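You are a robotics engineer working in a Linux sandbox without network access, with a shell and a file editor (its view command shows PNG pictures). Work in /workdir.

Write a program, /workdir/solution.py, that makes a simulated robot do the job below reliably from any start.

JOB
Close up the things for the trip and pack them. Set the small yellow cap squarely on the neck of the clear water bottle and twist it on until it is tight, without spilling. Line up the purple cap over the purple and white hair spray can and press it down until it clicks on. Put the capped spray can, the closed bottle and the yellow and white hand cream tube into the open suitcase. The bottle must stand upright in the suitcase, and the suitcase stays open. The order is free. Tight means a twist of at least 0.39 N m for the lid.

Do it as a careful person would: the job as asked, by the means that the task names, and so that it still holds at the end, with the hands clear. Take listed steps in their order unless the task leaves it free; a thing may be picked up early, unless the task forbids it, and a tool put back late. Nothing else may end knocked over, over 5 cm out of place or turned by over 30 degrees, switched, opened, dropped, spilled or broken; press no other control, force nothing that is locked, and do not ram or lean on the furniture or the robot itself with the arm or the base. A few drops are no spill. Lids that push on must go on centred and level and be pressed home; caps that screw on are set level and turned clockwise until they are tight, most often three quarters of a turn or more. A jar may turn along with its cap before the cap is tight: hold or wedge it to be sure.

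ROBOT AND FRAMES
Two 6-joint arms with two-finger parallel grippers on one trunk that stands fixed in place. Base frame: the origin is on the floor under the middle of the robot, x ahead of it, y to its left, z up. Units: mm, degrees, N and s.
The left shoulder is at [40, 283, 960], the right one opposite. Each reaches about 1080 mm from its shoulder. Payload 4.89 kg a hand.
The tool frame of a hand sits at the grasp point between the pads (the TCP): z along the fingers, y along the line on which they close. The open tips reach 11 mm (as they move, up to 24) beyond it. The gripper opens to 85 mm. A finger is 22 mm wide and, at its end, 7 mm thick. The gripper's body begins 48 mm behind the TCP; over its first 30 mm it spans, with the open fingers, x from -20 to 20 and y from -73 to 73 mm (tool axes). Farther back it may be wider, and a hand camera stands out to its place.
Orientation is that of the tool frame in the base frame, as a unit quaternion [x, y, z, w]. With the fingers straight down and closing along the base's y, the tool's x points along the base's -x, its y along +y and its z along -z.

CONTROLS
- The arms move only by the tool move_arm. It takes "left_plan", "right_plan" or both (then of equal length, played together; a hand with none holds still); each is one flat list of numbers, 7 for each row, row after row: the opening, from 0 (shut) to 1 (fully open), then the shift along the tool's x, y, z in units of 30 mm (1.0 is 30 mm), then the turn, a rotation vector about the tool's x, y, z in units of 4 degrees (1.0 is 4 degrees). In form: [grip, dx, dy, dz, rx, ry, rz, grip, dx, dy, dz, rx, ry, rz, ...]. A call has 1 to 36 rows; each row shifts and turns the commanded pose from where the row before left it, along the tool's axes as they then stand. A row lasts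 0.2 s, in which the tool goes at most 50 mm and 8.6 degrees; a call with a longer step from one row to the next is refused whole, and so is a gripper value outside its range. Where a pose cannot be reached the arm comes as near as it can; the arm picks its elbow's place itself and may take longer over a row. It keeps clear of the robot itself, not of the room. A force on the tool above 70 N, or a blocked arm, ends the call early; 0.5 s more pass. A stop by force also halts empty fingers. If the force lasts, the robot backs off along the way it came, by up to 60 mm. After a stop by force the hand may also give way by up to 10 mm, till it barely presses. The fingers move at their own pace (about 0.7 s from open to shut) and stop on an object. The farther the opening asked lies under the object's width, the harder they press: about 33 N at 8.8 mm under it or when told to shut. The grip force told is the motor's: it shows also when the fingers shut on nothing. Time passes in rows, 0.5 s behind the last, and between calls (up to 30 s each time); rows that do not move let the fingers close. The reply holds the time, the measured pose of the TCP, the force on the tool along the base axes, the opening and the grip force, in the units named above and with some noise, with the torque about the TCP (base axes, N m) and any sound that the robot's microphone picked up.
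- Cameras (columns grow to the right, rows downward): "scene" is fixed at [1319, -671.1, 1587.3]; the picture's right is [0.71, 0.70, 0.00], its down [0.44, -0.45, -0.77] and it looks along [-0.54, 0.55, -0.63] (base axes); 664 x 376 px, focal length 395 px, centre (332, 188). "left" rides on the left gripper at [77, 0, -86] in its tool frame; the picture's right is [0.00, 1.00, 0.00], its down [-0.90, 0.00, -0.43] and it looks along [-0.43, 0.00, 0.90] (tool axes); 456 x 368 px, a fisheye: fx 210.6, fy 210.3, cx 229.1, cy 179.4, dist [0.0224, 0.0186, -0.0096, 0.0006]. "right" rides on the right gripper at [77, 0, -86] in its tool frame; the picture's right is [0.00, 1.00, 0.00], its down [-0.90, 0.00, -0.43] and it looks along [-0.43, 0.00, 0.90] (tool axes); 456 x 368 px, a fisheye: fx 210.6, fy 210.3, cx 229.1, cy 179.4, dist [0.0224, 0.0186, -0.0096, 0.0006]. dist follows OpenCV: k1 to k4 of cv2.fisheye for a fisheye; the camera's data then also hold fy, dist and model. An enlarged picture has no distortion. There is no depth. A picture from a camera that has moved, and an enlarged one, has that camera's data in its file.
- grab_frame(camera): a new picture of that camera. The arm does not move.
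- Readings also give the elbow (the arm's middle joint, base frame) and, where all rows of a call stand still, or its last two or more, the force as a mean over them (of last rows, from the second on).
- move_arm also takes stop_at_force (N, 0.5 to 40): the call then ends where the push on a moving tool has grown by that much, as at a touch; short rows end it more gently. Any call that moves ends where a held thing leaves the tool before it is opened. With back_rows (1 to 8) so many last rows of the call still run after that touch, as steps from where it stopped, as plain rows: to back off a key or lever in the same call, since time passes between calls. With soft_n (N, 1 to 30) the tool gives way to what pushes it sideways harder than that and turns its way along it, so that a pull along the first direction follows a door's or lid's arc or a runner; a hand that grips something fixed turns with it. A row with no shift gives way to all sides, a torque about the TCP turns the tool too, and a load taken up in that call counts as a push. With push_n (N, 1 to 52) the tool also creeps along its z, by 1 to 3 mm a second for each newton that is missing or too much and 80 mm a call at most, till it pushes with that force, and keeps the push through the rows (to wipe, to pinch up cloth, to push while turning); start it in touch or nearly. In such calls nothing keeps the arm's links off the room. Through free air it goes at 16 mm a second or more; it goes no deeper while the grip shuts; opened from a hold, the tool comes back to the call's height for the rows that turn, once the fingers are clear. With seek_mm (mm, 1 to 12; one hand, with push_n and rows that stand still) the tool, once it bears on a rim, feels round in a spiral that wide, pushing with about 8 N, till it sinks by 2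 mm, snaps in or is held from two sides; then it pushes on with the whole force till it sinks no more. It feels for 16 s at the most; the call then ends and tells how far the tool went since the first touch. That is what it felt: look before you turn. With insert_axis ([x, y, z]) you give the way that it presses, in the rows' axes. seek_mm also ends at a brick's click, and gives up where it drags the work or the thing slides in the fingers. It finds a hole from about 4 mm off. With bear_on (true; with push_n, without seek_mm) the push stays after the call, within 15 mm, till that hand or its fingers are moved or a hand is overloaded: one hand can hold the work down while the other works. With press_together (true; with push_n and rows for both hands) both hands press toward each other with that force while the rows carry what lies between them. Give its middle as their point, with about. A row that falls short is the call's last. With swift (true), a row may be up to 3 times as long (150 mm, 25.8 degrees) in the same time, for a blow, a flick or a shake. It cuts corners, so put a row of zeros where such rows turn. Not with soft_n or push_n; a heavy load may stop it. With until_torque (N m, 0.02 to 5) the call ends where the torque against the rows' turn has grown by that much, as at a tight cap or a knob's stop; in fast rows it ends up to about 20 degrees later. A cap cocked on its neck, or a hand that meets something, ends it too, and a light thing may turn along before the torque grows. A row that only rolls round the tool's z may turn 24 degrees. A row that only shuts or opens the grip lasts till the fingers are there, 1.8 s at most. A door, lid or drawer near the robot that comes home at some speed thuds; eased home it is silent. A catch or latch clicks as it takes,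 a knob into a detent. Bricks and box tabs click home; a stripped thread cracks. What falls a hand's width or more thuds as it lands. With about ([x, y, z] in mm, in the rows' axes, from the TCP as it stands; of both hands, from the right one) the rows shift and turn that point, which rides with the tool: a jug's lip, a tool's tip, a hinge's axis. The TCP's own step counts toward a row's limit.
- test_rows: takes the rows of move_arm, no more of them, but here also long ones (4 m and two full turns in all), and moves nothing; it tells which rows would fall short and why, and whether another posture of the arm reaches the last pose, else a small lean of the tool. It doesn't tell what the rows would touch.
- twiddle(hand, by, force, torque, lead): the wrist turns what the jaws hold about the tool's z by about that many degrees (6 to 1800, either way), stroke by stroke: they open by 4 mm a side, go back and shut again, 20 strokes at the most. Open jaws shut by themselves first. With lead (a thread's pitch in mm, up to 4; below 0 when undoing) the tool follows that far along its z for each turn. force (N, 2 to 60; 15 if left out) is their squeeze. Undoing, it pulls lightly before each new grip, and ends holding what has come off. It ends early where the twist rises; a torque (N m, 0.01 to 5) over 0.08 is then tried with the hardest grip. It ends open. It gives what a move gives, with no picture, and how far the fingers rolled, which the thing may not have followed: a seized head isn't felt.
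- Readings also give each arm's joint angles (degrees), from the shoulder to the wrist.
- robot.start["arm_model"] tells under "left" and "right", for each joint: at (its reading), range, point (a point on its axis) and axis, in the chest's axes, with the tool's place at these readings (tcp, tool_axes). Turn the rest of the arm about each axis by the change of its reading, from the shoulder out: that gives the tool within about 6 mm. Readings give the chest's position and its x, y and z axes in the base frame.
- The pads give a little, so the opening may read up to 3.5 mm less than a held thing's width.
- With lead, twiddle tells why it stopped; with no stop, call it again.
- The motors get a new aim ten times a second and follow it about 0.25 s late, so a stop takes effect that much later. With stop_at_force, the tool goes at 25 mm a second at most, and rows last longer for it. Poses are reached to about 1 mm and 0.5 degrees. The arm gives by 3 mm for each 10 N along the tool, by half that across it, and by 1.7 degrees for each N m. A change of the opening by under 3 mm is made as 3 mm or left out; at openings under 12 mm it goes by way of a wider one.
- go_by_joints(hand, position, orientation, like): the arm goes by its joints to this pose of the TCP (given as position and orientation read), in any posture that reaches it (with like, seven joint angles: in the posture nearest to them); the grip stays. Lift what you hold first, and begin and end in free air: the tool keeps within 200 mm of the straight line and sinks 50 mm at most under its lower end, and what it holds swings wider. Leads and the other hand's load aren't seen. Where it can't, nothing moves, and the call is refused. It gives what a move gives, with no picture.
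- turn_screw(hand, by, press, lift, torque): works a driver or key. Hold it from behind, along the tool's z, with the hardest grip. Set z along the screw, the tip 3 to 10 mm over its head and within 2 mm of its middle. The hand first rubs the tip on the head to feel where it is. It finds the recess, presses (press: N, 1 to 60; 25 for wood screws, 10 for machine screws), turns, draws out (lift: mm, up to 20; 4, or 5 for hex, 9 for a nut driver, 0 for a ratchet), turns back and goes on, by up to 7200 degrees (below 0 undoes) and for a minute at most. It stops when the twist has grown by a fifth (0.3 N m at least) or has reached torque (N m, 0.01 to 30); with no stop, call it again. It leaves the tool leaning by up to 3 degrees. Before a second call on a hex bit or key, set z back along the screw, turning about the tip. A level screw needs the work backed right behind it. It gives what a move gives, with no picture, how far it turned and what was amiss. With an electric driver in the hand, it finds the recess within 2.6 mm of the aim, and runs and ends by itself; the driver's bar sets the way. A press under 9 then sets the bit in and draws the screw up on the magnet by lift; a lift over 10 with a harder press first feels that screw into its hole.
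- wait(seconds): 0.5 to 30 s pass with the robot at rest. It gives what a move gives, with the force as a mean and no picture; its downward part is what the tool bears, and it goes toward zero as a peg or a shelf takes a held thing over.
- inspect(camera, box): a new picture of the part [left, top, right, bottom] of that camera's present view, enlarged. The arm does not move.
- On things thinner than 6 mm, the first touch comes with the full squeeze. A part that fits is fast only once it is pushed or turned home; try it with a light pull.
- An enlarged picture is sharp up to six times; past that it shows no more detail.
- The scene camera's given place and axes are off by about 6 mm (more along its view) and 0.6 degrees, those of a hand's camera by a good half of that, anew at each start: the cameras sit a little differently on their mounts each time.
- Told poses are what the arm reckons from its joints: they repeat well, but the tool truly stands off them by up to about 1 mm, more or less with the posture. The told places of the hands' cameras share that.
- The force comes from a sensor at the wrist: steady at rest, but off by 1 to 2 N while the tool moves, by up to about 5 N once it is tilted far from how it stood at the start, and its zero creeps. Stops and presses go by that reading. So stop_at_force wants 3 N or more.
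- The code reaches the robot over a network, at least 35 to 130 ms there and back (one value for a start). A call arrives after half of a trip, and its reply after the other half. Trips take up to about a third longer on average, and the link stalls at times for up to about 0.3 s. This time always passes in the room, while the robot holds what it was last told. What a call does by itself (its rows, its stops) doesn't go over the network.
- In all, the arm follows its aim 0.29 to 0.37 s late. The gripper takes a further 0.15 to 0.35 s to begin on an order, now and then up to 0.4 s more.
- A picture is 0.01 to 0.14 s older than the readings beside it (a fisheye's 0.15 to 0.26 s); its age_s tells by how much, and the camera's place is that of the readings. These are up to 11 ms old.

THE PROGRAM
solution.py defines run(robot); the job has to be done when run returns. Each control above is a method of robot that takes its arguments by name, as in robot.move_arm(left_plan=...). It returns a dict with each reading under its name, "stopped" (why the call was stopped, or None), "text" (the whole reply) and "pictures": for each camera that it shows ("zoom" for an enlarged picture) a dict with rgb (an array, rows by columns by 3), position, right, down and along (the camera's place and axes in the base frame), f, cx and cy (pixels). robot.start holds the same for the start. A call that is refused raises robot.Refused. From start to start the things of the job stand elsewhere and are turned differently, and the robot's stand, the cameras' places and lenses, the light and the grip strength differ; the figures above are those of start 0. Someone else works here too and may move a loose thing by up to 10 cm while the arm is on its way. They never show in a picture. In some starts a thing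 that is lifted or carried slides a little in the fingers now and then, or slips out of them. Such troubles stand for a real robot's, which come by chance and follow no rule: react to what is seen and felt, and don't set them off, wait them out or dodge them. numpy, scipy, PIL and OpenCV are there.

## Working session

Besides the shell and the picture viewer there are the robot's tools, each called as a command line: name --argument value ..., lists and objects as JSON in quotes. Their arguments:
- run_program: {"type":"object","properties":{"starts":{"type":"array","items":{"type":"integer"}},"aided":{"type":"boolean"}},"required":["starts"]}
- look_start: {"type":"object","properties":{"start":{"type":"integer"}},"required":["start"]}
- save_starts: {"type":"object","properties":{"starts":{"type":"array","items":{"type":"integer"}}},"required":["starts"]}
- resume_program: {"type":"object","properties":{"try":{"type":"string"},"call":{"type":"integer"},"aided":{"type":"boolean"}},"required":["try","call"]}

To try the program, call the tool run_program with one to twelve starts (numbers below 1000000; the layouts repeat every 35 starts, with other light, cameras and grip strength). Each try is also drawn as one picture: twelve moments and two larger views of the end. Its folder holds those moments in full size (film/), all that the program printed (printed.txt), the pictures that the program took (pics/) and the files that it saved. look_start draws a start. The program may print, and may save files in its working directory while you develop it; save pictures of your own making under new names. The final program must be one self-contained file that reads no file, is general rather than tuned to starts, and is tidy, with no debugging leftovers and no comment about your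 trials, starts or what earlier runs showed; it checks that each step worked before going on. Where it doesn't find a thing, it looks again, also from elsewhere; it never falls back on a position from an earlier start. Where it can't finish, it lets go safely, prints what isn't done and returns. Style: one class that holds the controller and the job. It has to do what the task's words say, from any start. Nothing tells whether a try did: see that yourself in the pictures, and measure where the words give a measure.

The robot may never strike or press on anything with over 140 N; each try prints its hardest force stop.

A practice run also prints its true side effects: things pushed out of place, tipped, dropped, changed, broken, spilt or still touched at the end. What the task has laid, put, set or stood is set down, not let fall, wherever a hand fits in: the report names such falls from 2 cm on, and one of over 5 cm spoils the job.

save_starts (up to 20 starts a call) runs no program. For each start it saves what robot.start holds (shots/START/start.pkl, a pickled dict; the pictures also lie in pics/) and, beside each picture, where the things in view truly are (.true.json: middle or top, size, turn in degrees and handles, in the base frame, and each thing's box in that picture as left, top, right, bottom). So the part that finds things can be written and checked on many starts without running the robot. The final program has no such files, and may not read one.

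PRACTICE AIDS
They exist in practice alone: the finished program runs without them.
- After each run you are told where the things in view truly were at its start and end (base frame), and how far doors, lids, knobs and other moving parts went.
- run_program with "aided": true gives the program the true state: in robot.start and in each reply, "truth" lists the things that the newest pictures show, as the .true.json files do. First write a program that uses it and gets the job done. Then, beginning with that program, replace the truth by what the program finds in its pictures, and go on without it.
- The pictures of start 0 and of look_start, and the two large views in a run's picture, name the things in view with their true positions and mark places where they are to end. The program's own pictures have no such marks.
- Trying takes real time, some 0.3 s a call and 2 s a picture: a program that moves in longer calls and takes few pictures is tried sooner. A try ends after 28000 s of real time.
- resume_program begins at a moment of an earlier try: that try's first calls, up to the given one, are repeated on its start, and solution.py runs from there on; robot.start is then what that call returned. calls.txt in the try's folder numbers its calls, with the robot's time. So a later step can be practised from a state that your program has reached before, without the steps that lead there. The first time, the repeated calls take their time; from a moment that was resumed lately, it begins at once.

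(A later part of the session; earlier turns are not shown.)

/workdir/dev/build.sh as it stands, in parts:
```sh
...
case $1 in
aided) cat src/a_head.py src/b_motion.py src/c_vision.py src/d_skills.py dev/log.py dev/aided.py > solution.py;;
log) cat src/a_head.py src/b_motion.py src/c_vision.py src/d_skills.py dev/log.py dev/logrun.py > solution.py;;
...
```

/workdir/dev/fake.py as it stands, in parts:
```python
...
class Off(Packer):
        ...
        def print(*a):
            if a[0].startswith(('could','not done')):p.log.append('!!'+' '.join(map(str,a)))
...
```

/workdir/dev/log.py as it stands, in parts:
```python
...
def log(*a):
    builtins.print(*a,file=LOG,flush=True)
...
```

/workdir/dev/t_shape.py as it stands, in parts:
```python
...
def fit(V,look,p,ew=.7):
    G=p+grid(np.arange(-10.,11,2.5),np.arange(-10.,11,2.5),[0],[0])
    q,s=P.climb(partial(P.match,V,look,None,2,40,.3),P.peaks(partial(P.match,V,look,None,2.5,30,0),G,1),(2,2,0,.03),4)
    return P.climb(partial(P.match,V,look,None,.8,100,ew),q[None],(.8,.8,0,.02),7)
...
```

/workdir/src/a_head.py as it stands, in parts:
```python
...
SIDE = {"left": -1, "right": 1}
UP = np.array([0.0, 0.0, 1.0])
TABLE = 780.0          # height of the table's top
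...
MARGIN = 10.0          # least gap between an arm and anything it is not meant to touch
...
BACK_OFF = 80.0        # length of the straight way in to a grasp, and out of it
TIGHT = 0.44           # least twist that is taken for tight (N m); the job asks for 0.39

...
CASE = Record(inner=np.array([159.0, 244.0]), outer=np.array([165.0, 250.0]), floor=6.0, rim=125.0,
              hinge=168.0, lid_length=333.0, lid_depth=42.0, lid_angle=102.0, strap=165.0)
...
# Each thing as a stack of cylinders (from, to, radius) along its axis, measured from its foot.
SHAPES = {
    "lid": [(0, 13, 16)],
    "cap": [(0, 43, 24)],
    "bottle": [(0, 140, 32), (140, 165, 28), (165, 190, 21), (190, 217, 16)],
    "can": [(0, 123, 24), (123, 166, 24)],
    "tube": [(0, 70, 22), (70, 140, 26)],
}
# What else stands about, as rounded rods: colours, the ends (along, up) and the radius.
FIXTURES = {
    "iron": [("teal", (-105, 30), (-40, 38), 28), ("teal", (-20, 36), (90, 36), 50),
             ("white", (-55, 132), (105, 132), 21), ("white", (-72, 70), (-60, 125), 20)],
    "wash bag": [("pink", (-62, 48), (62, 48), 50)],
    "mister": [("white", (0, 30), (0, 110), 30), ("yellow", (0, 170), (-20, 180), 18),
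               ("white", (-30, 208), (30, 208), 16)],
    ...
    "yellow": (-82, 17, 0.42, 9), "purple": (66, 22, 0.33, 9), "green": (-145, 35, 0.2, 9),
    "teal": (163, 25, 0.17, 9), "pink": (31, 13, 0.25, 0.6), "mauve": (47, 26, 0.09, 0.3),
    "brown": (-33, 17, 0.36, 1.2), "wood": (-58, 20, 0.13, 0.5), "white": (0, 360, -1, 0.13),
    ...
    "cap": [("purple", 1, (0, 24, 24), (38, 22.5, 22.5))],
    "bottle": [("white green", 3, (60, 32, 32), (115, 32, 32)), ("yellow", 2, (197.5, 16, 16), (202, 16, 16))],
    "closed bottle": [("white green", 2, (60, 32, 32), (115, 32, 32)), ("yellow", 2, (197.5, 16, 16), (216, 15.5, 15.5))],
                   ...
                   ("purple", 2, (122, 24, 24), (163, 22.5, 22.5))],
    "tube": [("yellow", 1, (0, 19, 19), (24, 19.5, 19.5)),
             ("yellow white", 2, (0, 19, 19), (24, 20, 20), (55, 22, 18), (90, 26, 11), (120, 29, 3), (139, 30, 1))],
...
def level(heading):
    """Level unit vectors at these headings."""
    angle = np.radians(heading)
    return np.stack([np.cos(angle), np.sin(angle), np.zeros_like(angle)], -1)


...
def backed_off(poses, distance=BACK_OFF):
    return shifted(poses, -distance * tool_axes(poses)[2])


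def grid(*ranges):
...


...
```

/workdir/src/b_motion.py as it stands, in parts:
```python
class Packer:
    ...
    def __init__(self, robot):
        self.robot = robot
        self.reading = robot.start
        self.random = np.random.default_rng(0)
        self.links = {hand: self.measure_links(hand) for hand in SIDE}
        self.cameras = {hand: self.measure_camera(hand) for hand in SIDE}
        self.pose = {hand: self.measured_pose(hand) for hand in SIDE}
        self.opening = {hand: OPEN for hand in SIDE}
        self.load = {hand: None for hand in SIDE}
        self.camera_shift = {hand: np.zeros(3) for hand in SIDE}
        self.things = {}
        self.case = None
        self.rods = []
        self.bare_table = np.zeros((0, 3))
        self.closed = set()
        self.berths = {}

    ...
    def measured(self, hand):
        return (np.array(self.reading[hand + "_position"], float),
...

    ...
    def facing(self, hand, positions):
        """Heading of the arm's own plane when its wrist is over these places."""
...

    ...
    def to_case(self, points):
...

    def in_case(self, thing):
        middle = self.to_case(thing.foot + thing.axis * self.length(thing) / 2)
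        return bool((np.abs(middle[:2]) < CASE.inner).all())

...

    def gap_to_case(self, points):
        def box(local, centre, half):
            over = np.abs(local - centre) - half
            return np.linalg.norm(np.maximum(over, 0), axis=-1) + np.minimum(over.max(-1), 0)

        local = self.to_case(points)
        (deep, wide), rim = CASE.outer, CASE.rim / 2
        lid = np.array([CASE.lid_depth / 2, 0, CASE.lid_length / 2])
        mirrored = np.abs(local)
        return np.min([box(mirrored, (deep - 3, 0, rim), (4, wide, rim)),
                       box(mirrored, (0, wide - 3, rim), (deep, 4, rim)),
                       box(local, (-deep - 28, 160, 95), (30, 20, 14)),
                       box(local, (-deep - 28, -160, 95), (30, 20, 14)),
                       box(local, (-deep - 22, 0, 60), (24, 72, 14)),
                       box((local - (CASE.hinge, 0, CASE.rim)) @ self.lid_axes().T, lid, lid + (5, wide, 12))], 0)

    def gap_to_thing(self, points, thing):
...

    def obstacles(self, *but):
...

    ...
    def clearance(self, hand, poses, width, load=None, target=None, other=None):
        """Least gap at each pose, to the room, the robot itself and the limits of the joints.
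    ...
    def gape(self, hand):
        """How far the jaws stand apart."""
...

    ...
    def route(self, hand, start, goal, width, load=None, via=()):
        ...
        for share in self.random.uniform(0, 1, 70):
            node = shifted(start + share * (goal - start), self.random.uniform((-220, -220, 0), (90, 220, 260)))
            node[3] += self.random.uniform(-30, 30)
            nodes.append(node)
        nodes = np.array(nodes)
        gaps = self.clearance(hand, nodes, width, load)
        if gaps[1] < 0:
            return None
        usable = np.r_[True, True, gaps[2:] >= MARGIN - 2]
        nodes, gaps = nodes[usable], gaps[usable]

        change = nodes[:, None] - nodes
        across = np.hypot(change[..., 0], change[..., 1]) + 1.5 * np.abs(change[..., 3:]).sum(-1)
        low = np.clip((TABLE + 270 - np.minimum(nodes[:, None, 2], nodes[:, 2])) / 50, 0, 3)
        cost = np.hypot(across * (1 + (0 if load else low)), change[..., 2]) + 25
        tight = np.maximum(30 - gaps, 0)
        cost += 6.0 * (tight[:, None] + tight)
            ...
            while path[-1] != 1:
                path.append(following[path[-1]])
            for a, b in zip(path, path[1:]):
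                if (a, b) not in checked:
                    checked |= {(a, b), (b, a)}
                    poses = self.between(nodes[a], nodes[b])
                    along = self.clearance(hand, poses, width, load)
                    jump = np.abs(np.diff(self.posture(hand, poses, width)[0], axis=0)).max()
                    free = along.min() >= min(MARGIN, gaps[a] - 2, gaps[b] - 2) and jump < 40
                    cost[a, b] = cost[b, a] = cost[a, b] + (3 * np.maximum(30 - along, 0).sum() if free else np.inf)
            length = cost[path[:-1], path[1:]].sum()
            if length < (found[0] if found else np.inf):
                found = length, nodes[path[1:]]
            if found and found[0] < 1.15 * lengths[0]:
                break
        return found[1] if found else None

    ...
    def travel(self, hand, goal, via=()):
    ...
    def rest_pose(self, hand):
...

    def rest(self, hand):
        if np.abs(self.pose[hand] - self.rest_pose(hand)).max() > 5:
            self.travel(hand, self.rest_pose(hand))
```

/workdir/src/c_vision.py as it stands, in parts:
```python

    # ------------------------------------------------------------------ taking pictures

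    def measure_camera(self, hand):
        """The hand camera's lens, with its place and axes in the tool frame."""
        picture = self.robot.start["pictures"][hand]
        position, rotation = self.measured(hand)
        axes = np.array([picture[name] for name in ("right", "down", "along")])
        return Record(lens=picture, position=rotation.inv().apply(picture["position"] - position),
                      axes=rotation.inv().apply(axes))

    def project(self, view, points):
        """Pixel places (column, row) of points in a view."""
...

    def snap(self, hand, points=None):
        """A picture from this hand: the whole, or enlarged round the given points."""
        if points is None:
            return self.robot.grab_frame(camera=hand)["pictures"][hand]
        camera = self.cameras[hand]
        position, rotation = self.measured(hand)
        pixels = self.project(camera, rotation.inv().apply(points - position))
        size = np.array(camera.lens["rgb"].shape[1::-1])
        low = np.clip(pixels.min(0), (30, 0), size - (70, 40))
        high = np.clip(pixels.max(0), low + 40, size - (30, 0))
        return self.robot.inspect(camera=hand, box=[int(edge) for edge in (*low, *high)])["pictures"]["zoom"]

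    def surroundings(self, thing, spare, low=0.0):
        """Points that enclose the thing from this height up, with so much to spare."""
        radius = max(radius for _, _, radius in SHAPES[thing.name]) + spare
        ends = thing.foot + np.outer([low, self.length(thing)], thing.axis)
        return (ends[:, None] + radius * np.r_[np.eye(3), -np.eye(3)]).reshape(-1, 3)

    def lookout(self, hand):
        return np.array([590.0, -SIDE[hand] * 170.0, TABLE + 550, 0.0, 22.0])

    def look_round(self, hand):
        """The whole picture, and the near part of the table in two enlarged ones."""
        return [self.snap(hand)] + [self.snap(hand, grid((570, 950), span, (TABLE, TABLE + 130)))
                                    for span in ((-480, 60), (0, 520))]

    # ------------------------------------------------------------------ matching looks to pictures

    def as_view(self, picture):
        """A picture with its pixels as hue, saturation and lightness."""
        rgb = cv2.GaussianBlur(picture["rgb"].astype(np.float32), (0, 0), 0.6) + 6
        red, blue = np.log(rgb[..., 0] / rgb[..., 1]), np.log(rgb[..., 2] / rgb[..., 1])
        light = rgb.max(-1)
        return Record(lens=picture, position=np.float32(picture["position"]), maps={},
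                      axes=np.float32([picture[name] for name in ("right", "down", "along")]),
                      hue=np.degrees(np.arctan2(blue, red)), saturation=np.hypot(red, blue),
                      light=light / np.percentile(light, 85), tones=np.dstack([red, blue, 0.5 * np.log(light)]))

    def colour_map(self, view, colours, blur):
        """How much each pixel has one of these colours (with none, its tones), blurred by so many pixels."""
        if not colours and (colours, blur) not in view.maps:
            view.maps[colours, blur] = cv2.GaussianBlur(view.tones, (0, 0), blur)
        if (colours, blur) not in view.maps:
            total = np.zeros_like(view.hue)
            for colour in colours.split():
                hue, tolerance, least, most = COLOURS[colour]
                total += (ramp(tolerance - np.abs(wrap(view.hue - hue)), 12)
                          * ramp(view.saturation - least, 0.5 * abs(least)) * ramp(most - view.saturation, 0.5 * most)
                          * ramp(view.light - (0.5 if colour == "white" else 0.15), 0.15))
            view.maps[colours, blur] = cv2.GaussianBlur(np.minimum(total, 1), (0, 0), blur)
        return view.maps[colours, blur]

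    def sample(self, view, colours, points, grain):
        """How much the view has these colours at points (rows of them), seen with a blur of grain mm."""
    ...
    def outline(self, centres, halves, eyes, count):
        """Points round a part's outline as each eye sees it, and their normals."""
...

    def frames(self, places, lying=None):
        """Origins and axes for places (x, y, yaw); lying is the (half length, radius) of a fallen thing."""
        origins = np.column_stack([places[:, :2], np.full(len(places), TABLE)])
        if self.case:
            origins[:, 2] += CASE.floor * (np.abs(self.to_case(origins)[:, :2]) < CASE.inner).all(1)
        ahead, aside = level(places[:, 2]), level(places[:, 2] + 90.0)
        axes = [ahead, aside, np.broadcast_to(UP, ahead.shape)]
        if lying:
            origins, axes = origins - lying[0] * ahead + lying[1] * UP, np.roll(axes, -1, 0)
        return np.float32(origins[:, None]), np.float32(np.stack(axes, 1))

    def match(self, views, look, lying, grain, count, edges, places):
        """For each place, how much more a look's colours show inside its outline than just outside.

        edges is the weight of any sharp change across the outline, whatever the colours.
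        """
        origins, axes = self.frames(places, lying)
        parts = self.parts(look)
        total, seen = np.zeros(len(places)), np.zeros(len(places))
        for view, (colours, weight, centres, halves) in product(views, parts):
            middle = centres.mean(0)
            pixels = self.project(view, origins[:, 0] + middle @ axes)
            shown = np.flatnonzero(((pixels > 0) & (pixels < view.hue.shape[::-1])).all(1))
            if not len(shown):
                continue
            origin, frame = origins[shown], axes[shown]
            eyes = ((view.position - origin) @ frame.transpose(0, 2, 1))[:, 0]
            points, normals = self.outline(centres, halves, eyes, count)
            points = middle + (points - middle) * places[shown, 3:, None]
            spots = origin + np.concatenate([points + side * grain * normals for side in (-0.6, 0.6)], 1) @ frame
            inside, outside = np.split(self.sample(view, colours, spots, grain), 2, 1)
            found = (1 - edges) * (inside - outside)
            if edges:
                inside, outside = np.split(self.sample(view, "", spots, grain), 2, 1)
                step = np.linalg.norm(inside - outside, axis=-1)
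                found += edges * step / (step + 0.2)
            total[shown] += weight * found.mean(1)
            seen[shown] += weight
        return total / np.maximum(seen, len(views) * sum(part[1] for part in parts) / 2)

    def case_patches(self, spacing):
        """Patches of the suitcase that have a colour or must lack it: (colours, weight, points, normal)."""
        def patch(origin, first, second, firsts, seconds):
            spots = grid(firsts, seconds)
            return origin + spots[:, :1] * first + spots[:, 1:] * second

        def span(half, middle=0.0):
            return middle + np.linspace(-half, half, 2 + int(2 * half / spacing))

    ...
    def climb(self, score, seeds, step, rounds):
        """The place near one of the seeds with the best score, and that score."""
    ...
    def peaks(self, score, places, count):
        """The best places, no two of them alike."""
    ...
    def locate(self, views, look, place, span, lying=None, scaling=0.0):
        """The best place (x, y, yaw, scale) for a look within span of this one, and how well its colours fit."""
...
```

View /workdir/view/a.png

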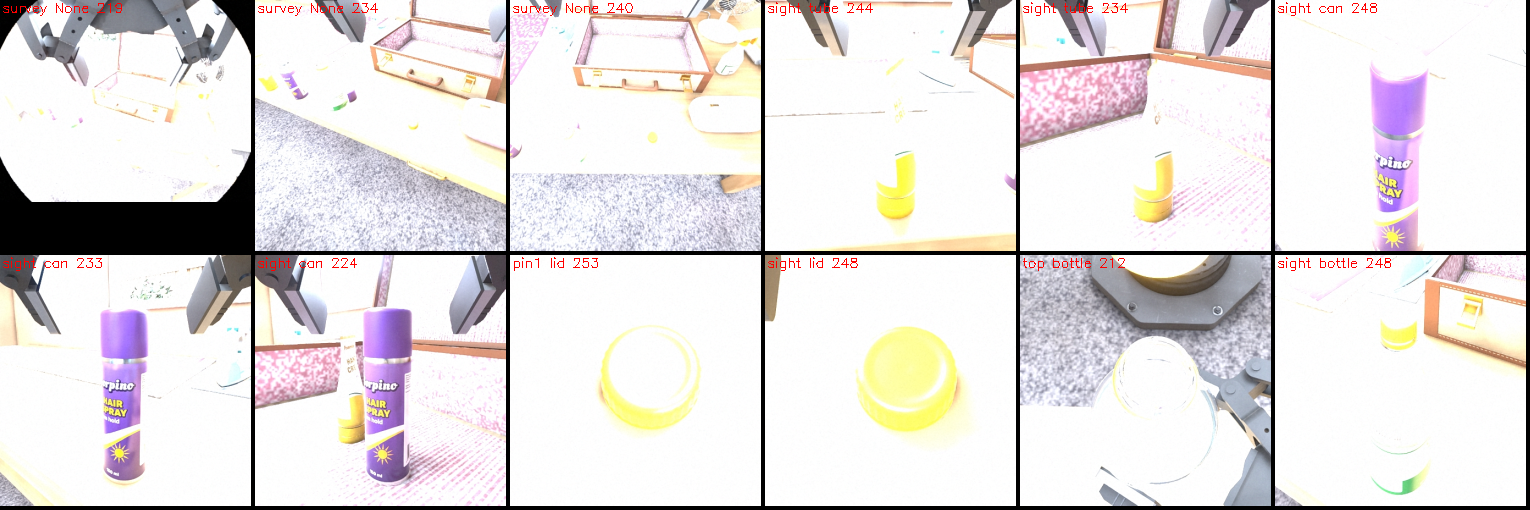

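```bash
cd /workdir && grep -H "could not\|trouble" runs/01[1-5]_start*/printed.txt | cut -c1-220 | uniq -c | head -20; for k in 17 21 25; do echo == $k; grep -n -B3 -A6 "could not" runs/015_start$k/log.txt | grep -v "inspect\|grab_frame" | cut -c1-230 | head -14; done
```

```text
      1 runs/011_start0/printed.txt:could not press the cap on the can: the left arm fell short
      1 runs/011_start0/printed.txt:could not screw the lid on the bottle: lost the lid on the bottle
      2 runs/011_start0/printed.txt:trouble in clearing the left hand: row 1 steps farther than a row can; nothing moved
      4 runs/011_start1/printed.txt:could not press the cap on the can: no free way for the left arm
      1 runs/011_start1/printed.txt:could not press the cap on the can: row 1 steps farther than a row can; nothing moved
      1 runs/011_start1/printed.txt:could not press the cap on the can: no free way for the left arm
      2 runs/011_start1/printed.txt:could not press the cap on the can: row 1 steps farther than a row can; nothing moved
      2 runs/011_start1/printed.txt:could not press the cap on the can: no free way for the left arm
      1 runs/011_start1/printed.txt:could not press the cap on the can: the left arm fell short
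      1 runs/011_start5/printed.txt:could not press the cap on the can: the left arm fell short
      3 runs/011_start5/printed.txt:could not screw the lid on the bottle: the lid does not sit on the neck
      1 runs/011_start5/printed.txt:could not screw the lid on the bottle: row 1 steps farther than a row can; nothing moved
      1 runs/011_start5/printed.txt:could not screw the lid on the bottle: lost the lid on the bottle
      2 runs/011_start5/printed.txt:trouble in clearing the left hand: row 1 steps farther than a row can; nothing moved
      4 runs/011_start6/printed.txt:could not press the cap on the can: no free way for the left arm
      1 runs/011_start6/printed.txt:could not press the cap on the can: the left arm fell short
      1 runs/011_start6/printed.txt:could not screw the lid on the bottle: the lid does not sit on the neck
      1 runs/011_start6/printed.txt:could not screw the lid on the bottle: the right arm fell short
      2 runs/011_start6/printed.txt:trouble in clearing the left hand: row 1 steps farther than a row can; nothing moved
      1 runs/012_start0/printed.txt:could not screw the lid on the bottle: the lid does not sit on the neck
== 17
== 21
== 25
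```

```bash
cd /workdir && grep -H "could not\|trouble" runs/01[3-5]_start*/printed.txt | cut -c1-220 | uniq -c | head; for k in 17 21 25; do echo == $k; grep -v "^    #" runs/015_start$k/log.txt | cut -c1-120 | head -32; done; grep -h -A8 "left the tool" runs/01[2-5]_start*/{log,printed}.txt 2>/dev/null | cut -c1-250 | head -30
```

```text
      1 runs/014_start12/printed.txt:could not pack the tube: the right arm stopped: stopped in row 15 (right hand): the held thing left the tool; the commanded pose is now the measured one
     10 runs/014_start12/printed.txt:could not plan the next step: found no way to go on
      1 runs/014_start8/printed.txt:could not pack the can: the right arm stopped: stopped in row 8 (right hand): the held thing left the tool; the commanded pose is now the measured one
      1 runs/015_start24/printed.txt:could not press the cap on the can: the left arm fell short
      1 runs/015_start24/printed.txt:trouble in clearing the left hand: the left arm fell short
     10 runs/015_start24/printed.txt:could not plan the next step: found no way to go on
== 17
next: pack the tube
      TRUTH tube [640.0, 300.0, 879.0] yaw -13.0 tilt 0
      TRUTH tube [1040.0, -221.0, 887.0] yaw 40.0 tilt 0
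      TRUTH tube [1039.0, -221.0, 856.0] yaw 41.0 tilt 0
next: move the cap to a better place
      TRUTH cap [709.0, -20.0, 830.0] yaw 0.0 tilt 0
      TRUTH cap [730.0, -31.0, 832.0] yaw 24.0 tilt 0
      TRUTH cap [730.0, -30.0, 802.0] yaw 24.0 tilt 0
next: press the cap on the can
      TRUTH cap [730.0, -30.0, 845.0] yaw 25.0 tilt 1
      TRUTH cap [681.0, 148.0, 1004.0] yaw -48.0 tilt 1
      TRUTH cap [652.0, 153.0, 980.0] yaw -48.0 tilt 0
      TRUTH cap [653.0, 154.0, 965.0] yaw -48.0 tilt 0
      TRUTH can [655.0, 154.0, 857.0] yaw -86.0 tilt 0
      TRUTH hair spray button [655.0, 154.0, 931.0] yaw None tilt None
      TRUTH cap [654.0, 154.0, 925.0] yaw -48.0 tilt 0
cap rests at 123.5
next: pack the can
      TRUTH can [654.0, 154.0, 887.0] yaw -86.0 tilt 0
      TRUTH cap [654.0, 154.0, 954.0] yaw -48.0 tilt 0
      TRUTH hair spray button [654.0, 154.0, 960.0] yaw None tilt None
      TRUTH can [971.0, -308.0, 972.0] yaw -75.0 tilt 0
      TRUTH cap [971.0, -308.0, 1039.0] yaw -36.0 tilt 0
      TRUTH hair spray button [971.0, -308.0, 1045.0] yaw None tilt None
      TRUTH can [1031.0, -302.0, 896.0] yaw -75.0 tilt 0
      TRUTH cap [1030.0, -302.0, 963.0] yaw -36.0 tilt 0
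      TRUTH hair spray button [1030.0, -302.0, 970.0] yaw None tilt None
      TRUTH can [1031.0, -302.0, 863.0] yaw -75.0 tilt 0
      TRUTH cap [1030.0, -302.0, 930.0] yaw -36.0 tilt 0
      TRUTH hair spray button [1030.0, -302.0, 937.0] yaw None tilt None
next: screw the lid on the bottle
      TRUTH lid [690.0, -280.0, 831.0] yaw 0.0 tilt 0
== 21
next: pack the tube
      TRUTH tube [656.0, 414.0, 879.0] yaw -116.0 tilt 0
      TRUTH tube [927.0, -62.0, 975.0] yaw -127.0 tilt 0
      TRUTH tube [1027.0, -97.0, 888.0] yaw -136.0 tilt 0
      TRUTH tube [1027.0, -97.0, 856.0] yaw -136.0 tilt 0
next: press the cap on the can
      TRUTH cap [660.0, -20.0, 845.0] yaw 0.0 tilt 0
      TRUTH cap [736.0, 277.0, 1004.0] yaw 12.0 tilt 0
      TRUTH cap [708.0, 278.0, 979.0] yaw 11.0 tilt 0
      TRUTH cap [708.0, 277.0, 964.0] yaw 11.0 tilt 0
      TRUTH cap [709.0, 277.0, 925.0] yaw 11.0 tilt 0
cap rests at 123.79999999999995
next: pack the can
      TRUTH can [709.0, 277.0, 887.0] yaw -61.0 tilt 0
      TRUTH cap [709.0, 277.0, 954.0] yaw 11.0 tilt 0
      TRUTH hair spray button [709.0, 277.0, 961.0] yaw None tilt None
      TRUTH can [1001.0, -248.0, 895.0] yaw -36.0 tilt 0
      TRUTH cap [1001.0, -248.0, 962.0] yaw 35.0 tilt 0
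      TRUTH hair spray button [1001.0, -247.0, 968.0] yaw None tilt None
      TRUTH can [1002.0, -248.0, 863.0] yaw -36.0 tilt 0
      TRUTH cap [1002.0, -248.0, 930.0] yaw 35.0 tilt 0
      TRUTH hair spray button [1002.0, -248.0, 937.0] yaw None tilt None
next: move the lid to a better place
      TRUTH lid [640.0, -280.0, 816.0] yaw 0.0 tilt 1
      TRUTH lid [645.0, -310.0, 817.0] yaw -48.0 tilt 0
      TRUTH lid [646.0, -310.0, 787.0] yaw -48.0 tilt 0
next: screw the lid on the bottle
      TRUTH lid [645.0, -309.0, 831.0] yaw -48.0 tilt 0
      TRUTH lid [621.0, -225.0, 1050.0] yaw 114.0 tilt 0
      TRUTH lid [619.0, -193.0, 1084.0] yaw 156.0 tilt 0
      TRUTH lid [618.0, -194.0, 1044.0] yaw 156.0 tilt 0
      TRUTH lid [646.0, -201.0, 1020.0] yaw 156.0 tilt 1
== 25
next: pack the tube
      TRUTH tube [908.0, 204.0, 880.0] yaw 32.0 tilt 1
      TRUTH tube [1016.0, -276.0, 890.0] yaw 12.0 tilt 1
      TRUTH tube [1017.0, -278.0, 884.0] yaw 11.0 tilt 1
      TRUTH tube [1018.0, -278.0, 856.0] yaw 11.0 tilt 1
next: press the cap on the can
      TRUTH cap [760.0, 30.0, 846.0] yaw 0.0 tilt 1
      TRUTH cap [739.0, 318.0, 1004.0] yaw 39.0 tilt 0
      TRUTH cap [711.0, 316.0, 980.0] yaw 38.0 tilt 1
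      TRUTH cap [712.0, 316.0, 964.0] yaw 38.0 tilt 0
      TRUTH cap [712.0, 316.0, 925.0] yaw 38.0 tilt 0
cap rests at 123.79999999999995
next: pack the can
      TRUTH can [713.0, 317.0, 887.0] yaw -162.0 tilt 0
      TRUTH cap [713.0, 317.0, 954.0] yaw 38.0 tilt 0
      TRUTH can [972.0, -357.0, 1037.0] yaw 150.0 tilt 1
      TRUTH cap [972.0, -357.0, 1104.0] yaw -10.0 tilt 1
      TRUTH can [1021.0, -354.0, 892.0] yaw 150.0 tilt 1
      TRUTH cap [1022.0, -354.0, 959.0] yaw -10.0 tilt 1
      TRUTH can [1022.0, -354.0, 863.0] yaw 150.0 tilt 0
      TRUTH cap [1022.0, -354.0, 930.0] yaw -10.0 tilt 0
next: move the lid to a better place
      TRUTH lid [741.0, -230.0, 817.0] yaw 0.0 tilt 1
      TRUTH lid [711.0, -226.0, 817.0] yaw -12.0 tilt 0
      TRUTH lid [710.0, -226.0, 787.0] yaw -12.0 tilt 0
next: screw the lid on the bottle
      TRUTH lid [711.0, -227.0, 831.0] yaw -12.0 tilt 0
      TRUTH lid [783.0, -235.0, 1085.0] yaw 115.0 tilt 0
      TRUTH lid [785.0, -236.0, 1045.0] yaw 115.0 tilt 0
      TRUTH lid [811.0, -244.0, 1020.0] yaw 115.0 tilt 0
      TRUTH lid [812.0, -243.0, 1006.0] yaw 115.0 tilt 0
      TRUTH lid [812.0, -243.0, 993.0] yaw 115.0 tilt 0
    #125 218.4 r n=25  p=[723.0, -162.7, 1128.3] F=[0.1, 0.2, 0.7] Tz=-0.01 w=0.0 g=25.4 q7=65.5 ['stopped in row 11 (right hand): the held thing left the tool']
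      TRUTH bottle [716.0, -151.0, 960.0] yaw 170.0 tilt 7
      TRUTH lid [718.0, -163.0, 1063.0] yaw -57.0 tilt 7
    #126 223.0 r n=36 {'stop_at_force': 4.0} p=[723.8, -162.9, 1093.1] F=[0.9, -0.2, 1.4] Tz=0.0 w=0.0 g=26.1 q7=65.5 ['touch']
trouble in clearing the right hand: the right arm stopped: stopped in row 11 (right hand): the held thing left the tool; the commanded pose is now the measured one
    #127 224.6 r n=1  p=[723.9, -162.9, 1092.9] F=[0.3, 0.2, 0.0] Tz=0.0 w=61.9 g=0.0 q7=65.5 
    #128 226.5 r n=6  p=[723.4, -162.9, 1173.0] F=[0.3, 0.0, -0.6] Tz=-0.04 w=61.9 g=0.2 q7=65.5 
    #129 229.7 r n=13  p=[489.3, -399.1, 1200.0] F=[1.7, 0.1, -0.1] Tz=0.02 w=61.9 g=0.1 q7=-46.8 
    #130 231.0 l n=1  p=[715.5, -136.8, 871.7] F=[0.4, 1.3, 0.8] Tz=0.1 w=85.1 g=0.1 q7=-36.4 
      TRUTH bottle [714.0, -129.0, 887.0] yaw 173.0 tilt 1
      TRUTH lid [714.0, -128.0, 990.0] yaw -54.0 tilt 1
    #131 232.9 l n=6  p=[707.4, -61.1, 895.5] F=[0.1, 0.1, 1.4] Tz=0.15 w=85.1 g=0.0 q7=-45.7 
    #132 237.6 l n=19  p=[489.3, 400.3, 1199.7] F=[0.2, -2.0, 0.0] Tz=0.18 w=85.1 g=0.0 q7=-46.9 
--
    #199 346.7 r n=36  p=[662.3, -255.3, 1100.8] F=[0.7, 1.0, 0.1] Tz=0.01 w=0.0 g=27.5 q7=104.6 ['stopped in row 7 (right hand): the held thing left the tool']
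      TRUTH bottle [773.0, -221.0, 924.0] yaw -42.0 tilt 4
      TRUTH lid [774.0, -229.0, 1027.0] yaw -164.0 tilt 4
    #200 354.5 r n=36 {'stop_at_force': 4.0} p=[663.0, -256.0, 1029.0] F=[0.4, 0.0, 0.7] Tz=-0.01 w=0.0 g=27.2 q7=104.5 
    #201 362.4 r n=36 {'stop_at_force': 4.0} p=[663.1, -256.8, 957.0] F=[0.1, 0.4, 0.2] Tz=0.01 w=0.0 g=27.6 q7=104.4 
    #202 370.2 r n=36 {'stop_at_force': 4.0} p=[663.7, -257.2, 885.1] F=[0.5, 0.6, 0.1] Tz=0.01 w=0.0 g=27.5 q7=104.4 
    #203 378.1 r n=36 {'stop_at_force': 4.0} p=[663.3, -257.5, 813.1] F=[0.4, 0.2, 0.2] Tz=0.01 w=0.0 g=26.9 q7=104.4 
    #204 379.9 r n=17 {'stop_at_force': 4.0} p=[663.6, -257.6, 804.6] F=[-0.3, 0.7, 0.9] Tz=0.02 w=0.0 g=26.8 q7=104.3 ['touch']
trouble in clearing the right hand: the right arm stopped: stopped in row 7 (right hand): the held thing left the tool; the commanded pose is now the measured one
    #205 381.5 r n=1  p=[663.8, -257.8, 804.5] F=[0.6, 0.6, 0.3] Tz=0.0 w=62.1 g=0.0 q7=104.3 
    #206 383.4 r n=6  p=[663.5, -256.8, 884.8] F=[0.7, 0.1, -0.6] Tz=-0.02 w=62.1 g=0.1 q7=104.4 
    #207 389.2 r n=26  p=[490.7, -398.9, 1201.0] F=[1.5, 0.9, 0.4] Tz=0.0 w=62.1 g=0.2 q7=-46.5 
    #208 391.2 l n=1  p=[772.4, -219.2, 871.6] F=[-0.7, 0.8, 0.4] Tz=0.06 w=84.9 g=0.1 q7=-31.5 
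      TRUTH bottle [771.0, -208.0, 887.0] yaw -40.0 tilt 0
      TRUTH lid [771.0, -208.0, 990.0] yaw -161.0 tilt 0
    #209 393.0 l n=6  p=[764.4, -143.4, 896.1] F=[0.0, -1.3, -1.7] Tz=0.01 w=84.9 g=0.0 q7=-37.9 
```

```bash
cd /workdir
python3 - <<'EOF'
s=open('src/c_vision.py').read()
def cut(a,b): return s[s.index('    def '+a+'(self'):s.index('    def '+b+'(self')]
measure=cut('measure_camera','snap')
colour=cut('colour_map','frames')
case=cut('case_patches','climb')
new='''
    # ------------------------------------------------------------------ taking pictures

'''+measure+'''    def snap(self, hand, points=None):
        """A list with this hand's view, whole or enlarged round the points; empty if it is washed out."""
        camera = self.cameras[hand]
        position, rotation = self.measured(hand)
        if points is None:
            picture = self.robot.grab_frame(camera=hand)["pictures"][hand]
        else:
            pixels = self.project(camera, rotation.inv().apply(points - position))
            size = np.array(camera.lens["rgb"].shape[1::-1])
            low = np.clip(pixels.min(0), (30, 0), size - (70, 40))
            high = np.clip(pixels.max(0), low + 40, size - (30, 0))
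            picture = self.robot.inspect(camera=hand, box=[int(edge) for edge in (*low, *high)])["pictures"]["zoom"]
        if np.median(picture["rgb"].min(-1)) > 235:
            return []
        view = self.as_view(picture)
        view.hand, view.rotation = hand, rotation
        view.position += rotation.apply(camera.shift)
        return [view]

    def as_view(self, picture):
        """A picture with its pixels as hue, saturation and lightness, and as tones for finding edges."""
        rgb = cv2.GaussianBlur(picture["rgb"].astype(np.float32), (0, 0), 0.6) + 6
        red, blue = np.log(rgb[..., 0] / rgb[..., 1]), np.log(rgb[..., 2] / rgb[..., 1])
        light = rgb.max(-1)
        return Record(lens=picture, position=np.array(picture["position"], float), maps={},
                      axes=np.array([picture[name] for name in ("right", "down", "along")]),
                      hue=np.degrees(np.arctan2(blue, red)), saturation=np.hypot(red, blue),
                      light=light / np.percentile(light, 85), tones=np.dstack([red, blue, 0.5 * np.log(light)]))

    def surroundings(self, thing, spare, low=0.0):
        """Points that enclose the thing from this height up, with so much to spare."""
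        ends = thing.foot + np.outer([low, self.length(thing)], thing.axis)
        return (ends[:, None] + (self.radius(thing) + spare) * np.r_[np.eye(3), -np.eye(3)]).reshape(-1, 3)

    def look_round(self, high=False):
        """Views of the whole table from both hands, at rest or raised over its middle."""
        views = []
        for hand in SIDE:
            self.go_to(hand, self.lookout(hand) if high else self.rest_pose(hand))
            for span in ((-480, 60), (0, 520)):
                views += self.snap(hand, grid((570, 950), span, (TABLE, TABLE + 130)))
            views += self.snap(hand)
            self.rest(hand)
        return views

    def look_down_on(self, point):
        """Views of a point and what lies round it, from as steeply above as each hand can come."""
        views = []
        for hand in SIDE:
            ways = grid(self.facing(hand, point) + np.arange(-100, 101, 25), (0, 15, 30, 45, 60))
            poses = backed_off(np.column_stack([np.tile(point, (len(ways), 1)), ways]), 330)
            poses = poses[self.clearance(hand, poses, self.gape(hand)) > 25]
            if len(poses):
                self.travel(hand, poses[poses[:, 4].argmin()])
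                views += self.snap(hand, point + 170 * level(np.arange(0, 360, 45))) + self.snap(hand)
                self.rest(hand)
        return views

    # ------------------------------------------------------------------ matching looks to pictures

'''+colour+'''    def frames(self, places, lying=None):
        """Origins and axes for places (x, y, yaw, scale); lying is a fallen thing's half length and radius."""
        origins = np.column_stack([places[:, :2], np.full(len(places), TABLE)])
        if self.case:
            origins[:, 2] += CASE.floor * self.over_case(origins)
        ahead, aside = level(places[:, 2]), level(places[:, 2] + 90.0)
        axes = [ahead, aside, np.broadcast_to(UP, ahead.shape)]
        if lying:
            origins, axes = origins - lying[0] * ahead + lying[1] * UP, np.roll(axes, -1, 0)
        return origins[:, None], np.stack(axes, 1)

    def in_the_open(self, view, points):
        """Which points are not hidden behind the wall of the suitcase that they are in."""
        if not self.case:
            return np.ones(points.shape[:-1], bool)
        way = view.position - points
        share = np.clip((TABLE + CASE.rim - points[..., 2:]) / np.maximum(way[..., 2:], 1), 0, 1)
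        return ~self.over_case(points) | self.over_case(points + share * way)

    def match(self, views, look, lying, grain, count, edges, places):
        """For each place, how much more a look's colours show inside its outline than just outside.

        edges is the weight of any sharp change across the outline, whatever the colours.
        """
        origins, axes = self.frames(places, lying)
        parts = self.parts(look)
        total, seen = np.zeros(len(places)), np.zeros(len(places))
        for view, (colours, weight, centres, halves) in product(views, parts):
            middle = centres.mean(0)
            pixels = self.project(view, origins[:, 0] + middle @ axes)
            shown = np.flatnonzero(((pixels > 0) & (pixels < view.hue.shape[::-1])).all(1))
            if not len(shown):
                continue
            origin, frame = origins[shown], axes[shown]
            eyes = ((view.position - origin) @ frame.transpose(0, 2, 1))[:, 0]
            points, normals = self.outline(centres, halves, eyes, count)
            points = middle + (points - middle) * places[shown, 3:, None]
            spots = origin + np.concatenate([points + side * grain * normals for side in (-0.6, 0.6)], 1) @ frame
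            inside, outside = np.split(self.sample(view, colours, spots, grain), 2, 1)
            found = (1 - edges) * (inside - outside)
            if edges:
                inside, outside = np.split(self.sample(view, "", spots, grain), 2, 1)
                step = np.linalg.norm(inside - outside, axis=-1)
                found += edges * step / (step + 0.2)
            weights = weight / count * self.in_the_open(view, spots[:, :count])
            total[shown] += (weights * found).sum(1)
            seen[shown] += weights.sum(1)
        return total / np.maximum(seen, len(views) * sum(part[1] for part in parts) / 2)

'''+case+cut('climb','locate')+'''    def locate(self, views, look, spots, grain, lying=None, known=None, scaling=0.0):
        """The place near one of the spots where a look fits best, and how well; a known place is favoured."""
        match = partial(self.match, views, look, lying)
        yaws = np.arange(0, 360, 30) if lying or look in FIXTURES else (0, 60, 120) if look == "tube" else (0,)
        step = np.array([0.8 * grain, 0.8 * grain, 15 * (len(yaws) > 1), scaling])
        places = np.column_stack([np.repeat(spots[:, :2], len(yaws), 0), grid(range(len(spots)), yaws, [1])[:, 1:]])
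        seeds = [*self.peaks(partial(match, grain, 16, 0), places, 5)] + ([] if known is None else [known])
        fits = [self.climb(partial(match, grain / 2, 40, 0.4), seed[None], step, 5) for seed in seeds]
        place, score = max(fits, key=lambda fit: fit[1] + (
            0 if known is None else 0.08 * (np.linalg.norm(fit[0][:2] - known[:2]) < MOVED)))
        pixel = max(np.linalg.norm(view.position - (*place[:2], TABLE)) / view.lens["f"] for view in views)
        return self.climb(partial(match, np.clip(pixel, 0.8, 3), 100, 0.6), place[None], step / 4, 7)[0], score

    # ------------------------------------------------------------------ finding things

    def around(self, point, span, spacing):
        steps = np.arange(-span, span + 1, spacing)
        return point * (1, 1, 0) + grid(steps, steps, [TABLE])

    def whole_table(self, spacing):
        return grid(np.arange(480.0, 1280, spacing), np.arange(-760.0, 700, spacing), [TABLE])

    def look_of(self, name):
        return ("closed " if name in self.covered else "") + name

    def find(self, views, thing, spots, grain, upright):
        """The thing as it fits the views best on one of the spots, with the score of that fit."""
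        lying = None if upright else (self.length(thing) / 2, SHAPES[thing.name][0][2])
        for other in self.obstacles(thing.name):
            spots = spots[self.gap_to_thing(spots + 10 * UP, other) > self.radius(thing) - 4]
        known = None
        if thing.foot is not None and self.upright(thing) == upright:
            known = np.array([*self.middle(thing)[:2], thing.yaw, 1.0])
        place, score = self.locate(views, self.look_of(thing.name), spots, grain, lying, known)
        origins, axes = self.frames(place[None], lying)
        return Record(name=thing.name, foot=origins[0, 0], axis=axes[0, 2], yaw=place[2], score=score)

    def track(self, views, thing):
        """Follow a thing that is still about where it was; tells how far off that was, else None."""
        found = self.find(views, thing, self.around(self.middle(thing), 108, 12), 8, self.upright(thing))
        moved = np.linalg.norm(found.foot - thing.foot)
        if found.score < FAINT or moved > MOVED:
            return None
        vars(thing).update(vars(found))
        return moved

    def search(self, views, thing):
        """Seek a thing all over the table, standing or fallen; tells whether it was found."""
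        found = self.find(views, thing, self.whole_table(14), 9, True)
        if found.score < PLAIN:
            fallen = self.find(views, thing, self.whole_table(20), 12, False)
            found = fallen if fallen.score > found.score + 0.03 else found
        if found.score >= FAINT:
            vars(thing).update(vars(found))
        return found.score >= FAINT

    def sight(self, hand, thing):
        """Look at a thing from close by and correct its place; tells by how much."""
        views = self.snap(hand, self.surroundings(thing, 22))
        moved = self.track(views, thing) if views else 0.0
        if moved is None:
            raise RuntimeError(f"the {thing.name} is not where it was")
        return moved

    def sight_top(self, hand, body):
        """Where the neck of the bottle or the can is, seen past the cap in the hand."""
        views = self.snap(hand, self.surroundings(body, 8, self.length(body) - 25))
        if not views:
            return body.foot
        place, score = self.locate(views, "top of " + body.name, self.around(body.foot, 12, 3), 2.5)
        if score < PLAIN:
            raise RuntimeError(f"the top of the {body.name} is not where it was")
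        return np.array([*place[:2], body.foot[2]])

    def calibrate(self, hand, cover):
        """Find how far the camera sits off its told place, from two opposite looks down on a cap."""
        poses = self.plan_opposite_looks(hand, cover)
        if poses is None:
            return False
        height = TABLE + self.parts(cover.name)[0][2].mean(0)[2]
        turns, seen = [], []
        for pose in poses:
            self.go_to(hand, pose)
            views = self.snap(hand, self.surroundings(cover, 22))
            if not views:
                return False
            place, score = self.locate(views, cover.name, self.around(cover.foot, 28, 4), 3, scaling=0.04)
            if score < PLAIN:
                return False
            eye = views[0].position
            seen.append(eye + ((*place[:2], height) - eye) / place[3] - height * UP)
            turns.append(np.column_stack([-views[0].rotation.as_matrix(), np.eye(3)[:, :2]]))
        solved = np.linalg.lstsq(np.concatenate(turns), np.concatenate(seen), rcond=None)[0]
        if np.linalg.norm(solved[:2]) > 12 or np.linalg.norm(solved[3:] - cover.foot[:2]) > MOVED:
            return False
        self.cameras[hand].shift += solved[:3]
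        cover.foot = np.array([*solved[3:], TABLE])
        return True

    def chart(self, views):
        """Note the suitcase, what else stands about, and where the table is bare."""
        places = grid(np.arange(750.0, 1300, 25), np.arange(-550.0, 551, 25), np.arange(-180.0, 180, 10))
        wide = [view for view in views if "model" in view.lens]
        seeds = self.peaks(partial(self.match_case, wide, 18), places, 30)
        place, score = self.climb(partial(self.match_case, wide, 10), seeds, (14, 14, 4), 6)
        place, score = self.climb(partial(self.match_case, views, 5), place[None], (6, 6, 1.5), 7)
        if score < FAINT:
            raise RuntimeError("cannot see the suitcase")
        self.case = Record(centre=np.array([*place[:2], TABLE]), yaw=place[2])

        spots = self.whole_table(32)
        spots = spots[~self.over_case(spots, 30)]
        self.rods = []
        for name, rods in FIXTURES.items():
            place, score = self.locate(views, name, spots, 14)
            origins, axes = self.frames(place[None])
            if score >= FAINT:
                self.rods += [(*(origins[0] + np.insert(ends, 1, 0, 1) @ axes[0]), radius) for _, *ends, radius in rods]

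        rings = spots[:, None] + np.r_[[[0, 0, 0]], 55 * level(np.arange(0, 360, 45))]
        wood = np.max([self.sample(view, "wood", rings, 14) for view in views], 0)
        self.bare_table = spots[wood.min(1) > 0.6]

    def survey(self):
        """Find everything, calibrate both cameras, and chart the table again with them."""
        views = self.look_round() + self.look_round(high=True)
        self.chart(views)
        self.seek(views, [Record(name=name, foot=None) for name in SHAPES])
        for hand, names in (("left", ("cap", "lid")), ("right", ("lid", "cap"))):
            before = self.cameras[hand].shift.copy()
            any(self.calibrate(hand, self.things[name]) for name in names if name in self.things)
            self.rest(hand)
            for view in views:
                view.position += (view.hand == hand) * view.rotation.apply(self.cameras[hand].shift - before)
        self.chart(views)

    def seek(self, views, lost):
        """Find lost things again, if need be with further looks from elsewhere."""
        for thing in lost:
            self.things.pop(thing.name, None)
        for thing in lost:
            places = [] if thing.foot is None else [self.middle(thing)]
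            places += [self.case.centre, (700, -250, TABLE), (700, 250, TABLE)]
            if self.search(views, thing) or any(
                    self.search(self.look_down_on(np.array(place)) or views, thing) for place in places):
                self.things[thing.name] = thing
            else:
                print(f"cannot find the {thing.name}")

    def review(self):
        """Make sure where the things are, but for those that were seen safe in the suitcase."""
        views = self.look_round()
        lost = [thing for name, thing in self.things.items()
                if name not in self.stowed and self.track(views, thing) is None]
        if lost:
            self.seek(views + self.look_round(high=True), lost)
'''
new=new.replace('''        return Record(lens=picture, position=rotation.inv().apply(picture["position"] - position),
                      axes=rotation.inv().apply(axes))''','''        return Record(lens=picture, position=rotation.inv().apply(picture["position"] - position),
                      axes=rotation.inv().apply(axes), shift=np.zeros(3))''')
open('src/c_vision.py','w').write(new)

s=open('src/a_head.py').read()
s=s.replace('''SHAPES = {
    "lid": [(0, 13, 16)],
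    "cap": [(0, 43, 24)],
    "bottle": [(0, 140, 32), (140, 165, 28), (165, 190, 21), (190, 217, 16)],
    "can": [(0, 123, 24), (123, 166, 24)],
    "tube": [(0, 70, 22), (70, 140, 26)],
}''','''# They are sought in this order, the most telling first.
SHAPES = {
    "cap": [(0, 43, 24)],
    "tube": [(0, 70, 21), (70, 140, 27)],
    "bottle": [(0, 140, 32), (140, 165, 28), (165, 190, 21), (190, 217, 16)],
    "can": [(0, 123, 24), (123, 166, 24)],
    "lid": [(0, 13, 16)],
}''')
s=s.replace('''TIGHT = 0.44 ''','''MOVED = 22.0           # a thing found further than this from its place has been moved
FAINT, PLAIN = 0.16, 0.3   # scores from which a thing counts as seen, and as seen beyond doubt
TIGHT = 0.44 ''')
s=s.replace('''"teal": (163''','''"plum": (45, 42, 0.14, 9), "teal": (163''')
a=s.index('    "bottle": [("white green"');b=s.index('    "tube": [("yellow", 1')
s=s[:a]+'''    "bottle": [("white green", 3, (60, 31.4, 31.4), (115, 31.4, 31.4)), ("yellow", 2, (197.5, 16, 16), (202, 16, 16))],
    "closed bottle": [("white green", 2, (60, 31.4, 31.4), (115, 31.4, 31.4)),
                      ("yellow", 2, (197.5, 16, 16), (216, 15.5, 15.5))],
    "can": [("plum white", 2, (3, 23.4, 23.4), (116, 23.4, 23.4)), ("plum", 1, (3, 23.4, 23.4), (116, 23.4, 23.4)),
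            ("plum", 2, (100, 23.4, 23.4), (117, 23.4, 23.4)), ("white", 1, (141, 12, 12), (158, 10.2, 10.2))],
    "closed can": [("plum white", 2, (3, 23.4, 23.4), (116, 23.4, 23.4)),
                   ("purple", 1, (3, 23.4, 23.4), (116, 23.4, 23.4)), ("purple", 3, (122, 24, 24), (163, 22.5, 22.5))],
'''+s[b:]
open('src/a_head.py','w').write(s)

s=open('src/b_motion.py').read()
s=s.replace("        self.camera_shift = {hand: np.zeros(3) for hand in SIDE}\n","")
s=s.replace("        self.closed = set()\n","""        self.covered = set()    # the bottle or the can, once its cap sits on it
        self.closed = set()     # and once that cap is tight or has clicked
        self.stowed = set()
        self.margin = MARGIN
""")
a=s.index('    def in_case(self');b=s.index('    def gap_to_case')
s=s[:a]+'''    def over_case(self, points, spare=0.0):
        return (np.abs(self.to_case(points)[..., :2]) < CASE.inner + spare).all(-1)

    def length(self, thing):
        return SHAPES[thing.name][-1][1]

    def radius(self, thing):
        return max(radius for _, _, radius in SHAPES[thing.name])

    def middle(self, thing):
        return thing.foot + thing.axis * self.length(thing) / 2

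    def upright(self, thing):
        return thing.axis[2] > 0.9

'''+s[b:]
a=s.index('    def rest(self')
s=s[:a]+'''    def lookout(self, hand):
        return np.array([590.0, -SIDE[hand] * 170.0, TABLE + 550, 0.0, 22.0])

    def go_to(self, hand, goal):
        if np.abs(self.pose[hand] - goal).max() > 5:
            self.travel(hand, goal)

    def rest(self, hand):
        self.go_to(hand, self.rest_pose(hand))
'''
s=s.replace("gaps[2:] >= MARGIN - 2","gaps[2:] >= self.margin - 2").replace("min(MARGIN, gaps[a] - 2","min(self.margin, gaps[a] - 2")
open('src/b_motion.py','w').write(s)
EOF
grep -n "MARGIN" src/b_motion.py; grep -n "def " src/c_vision.py | wc -l
```

```text
20:        self.margin = MARGIN
184:                         - radii[4:in_hand]).min(1) * 3 + MARGIN + 3)
193:        gaps.append((np.sqrt(np.maximum(squares, 0)) - radii[:, None] - their_radii).min((1, 2)) - MARGIN)
34
```

```bash
cd /workdir && grep -n "    def " src/c_vision.py | awk '{print $3}' | cut -d'(' -f1 | tr '\n' ' '; echo; grep -n "covered\|stowed\|def go_to\|def over_case\|def upright" src/b_motion.py src/d_skills.py; grep -n "FAINT\|plum" src/a_head.py | cut -c1-140; wc -l src/*.py
```

```text
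measure_camera project snap as_view surroundings look_round look_down_on colour_map sample parts outline frames in_the_open match case_patches patch span match_case climb peaks locate around whole_table look_of find track search sight sight_top calibrate chart survey seek review 
src/b_motion.py:17:        self.covered = set()    # the bottle or the can, once its cap sits on it
src/b_motion.py:19:        self.stowed = set()
src/b_motion.py:116:    def over_case(self, points, spare=0.0):
src/b_motion.py:128:    def upright(self, thing):
src/b_motion.py:344:    def go_to(self, hand, goal):
src/d_skills.py:3:    def upright(self, thing):
27:FAINT, PLAIN = 0.16, 0.3   # scores from which a thing counts as seen, and as seen beyond doubt
80:    "plum": (45, 42, 0.14, 9), "teal": (163, 25, 0.17, 9), "pink": (31, 13, 0.25, 0.6), "mauve": (47, 26, 0.09, 0.3),
91:    "can": [("plum white", 2, (3, 23.4, 23.4), (116, 23.4, 23.4)), ("plum", 1, (3, 23.4, 23.4), (116, 23.4, 23.4)),
92:            ("plum", 2, (100, 23.4, 23.4), (117, 23.4, 23.4)), ("white", 1, (141, 12, 12), (158, 10.2, 10.2))],
93:    "closed can": [("plum white", 2, (3, 23.4, 23.4), (116, 23.4, 23.4)),
  150 src/a_head.py
  349 src/b_motion.py
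  405 src/c_vision.py
  492 src/d_skills.py
 1396 total
```

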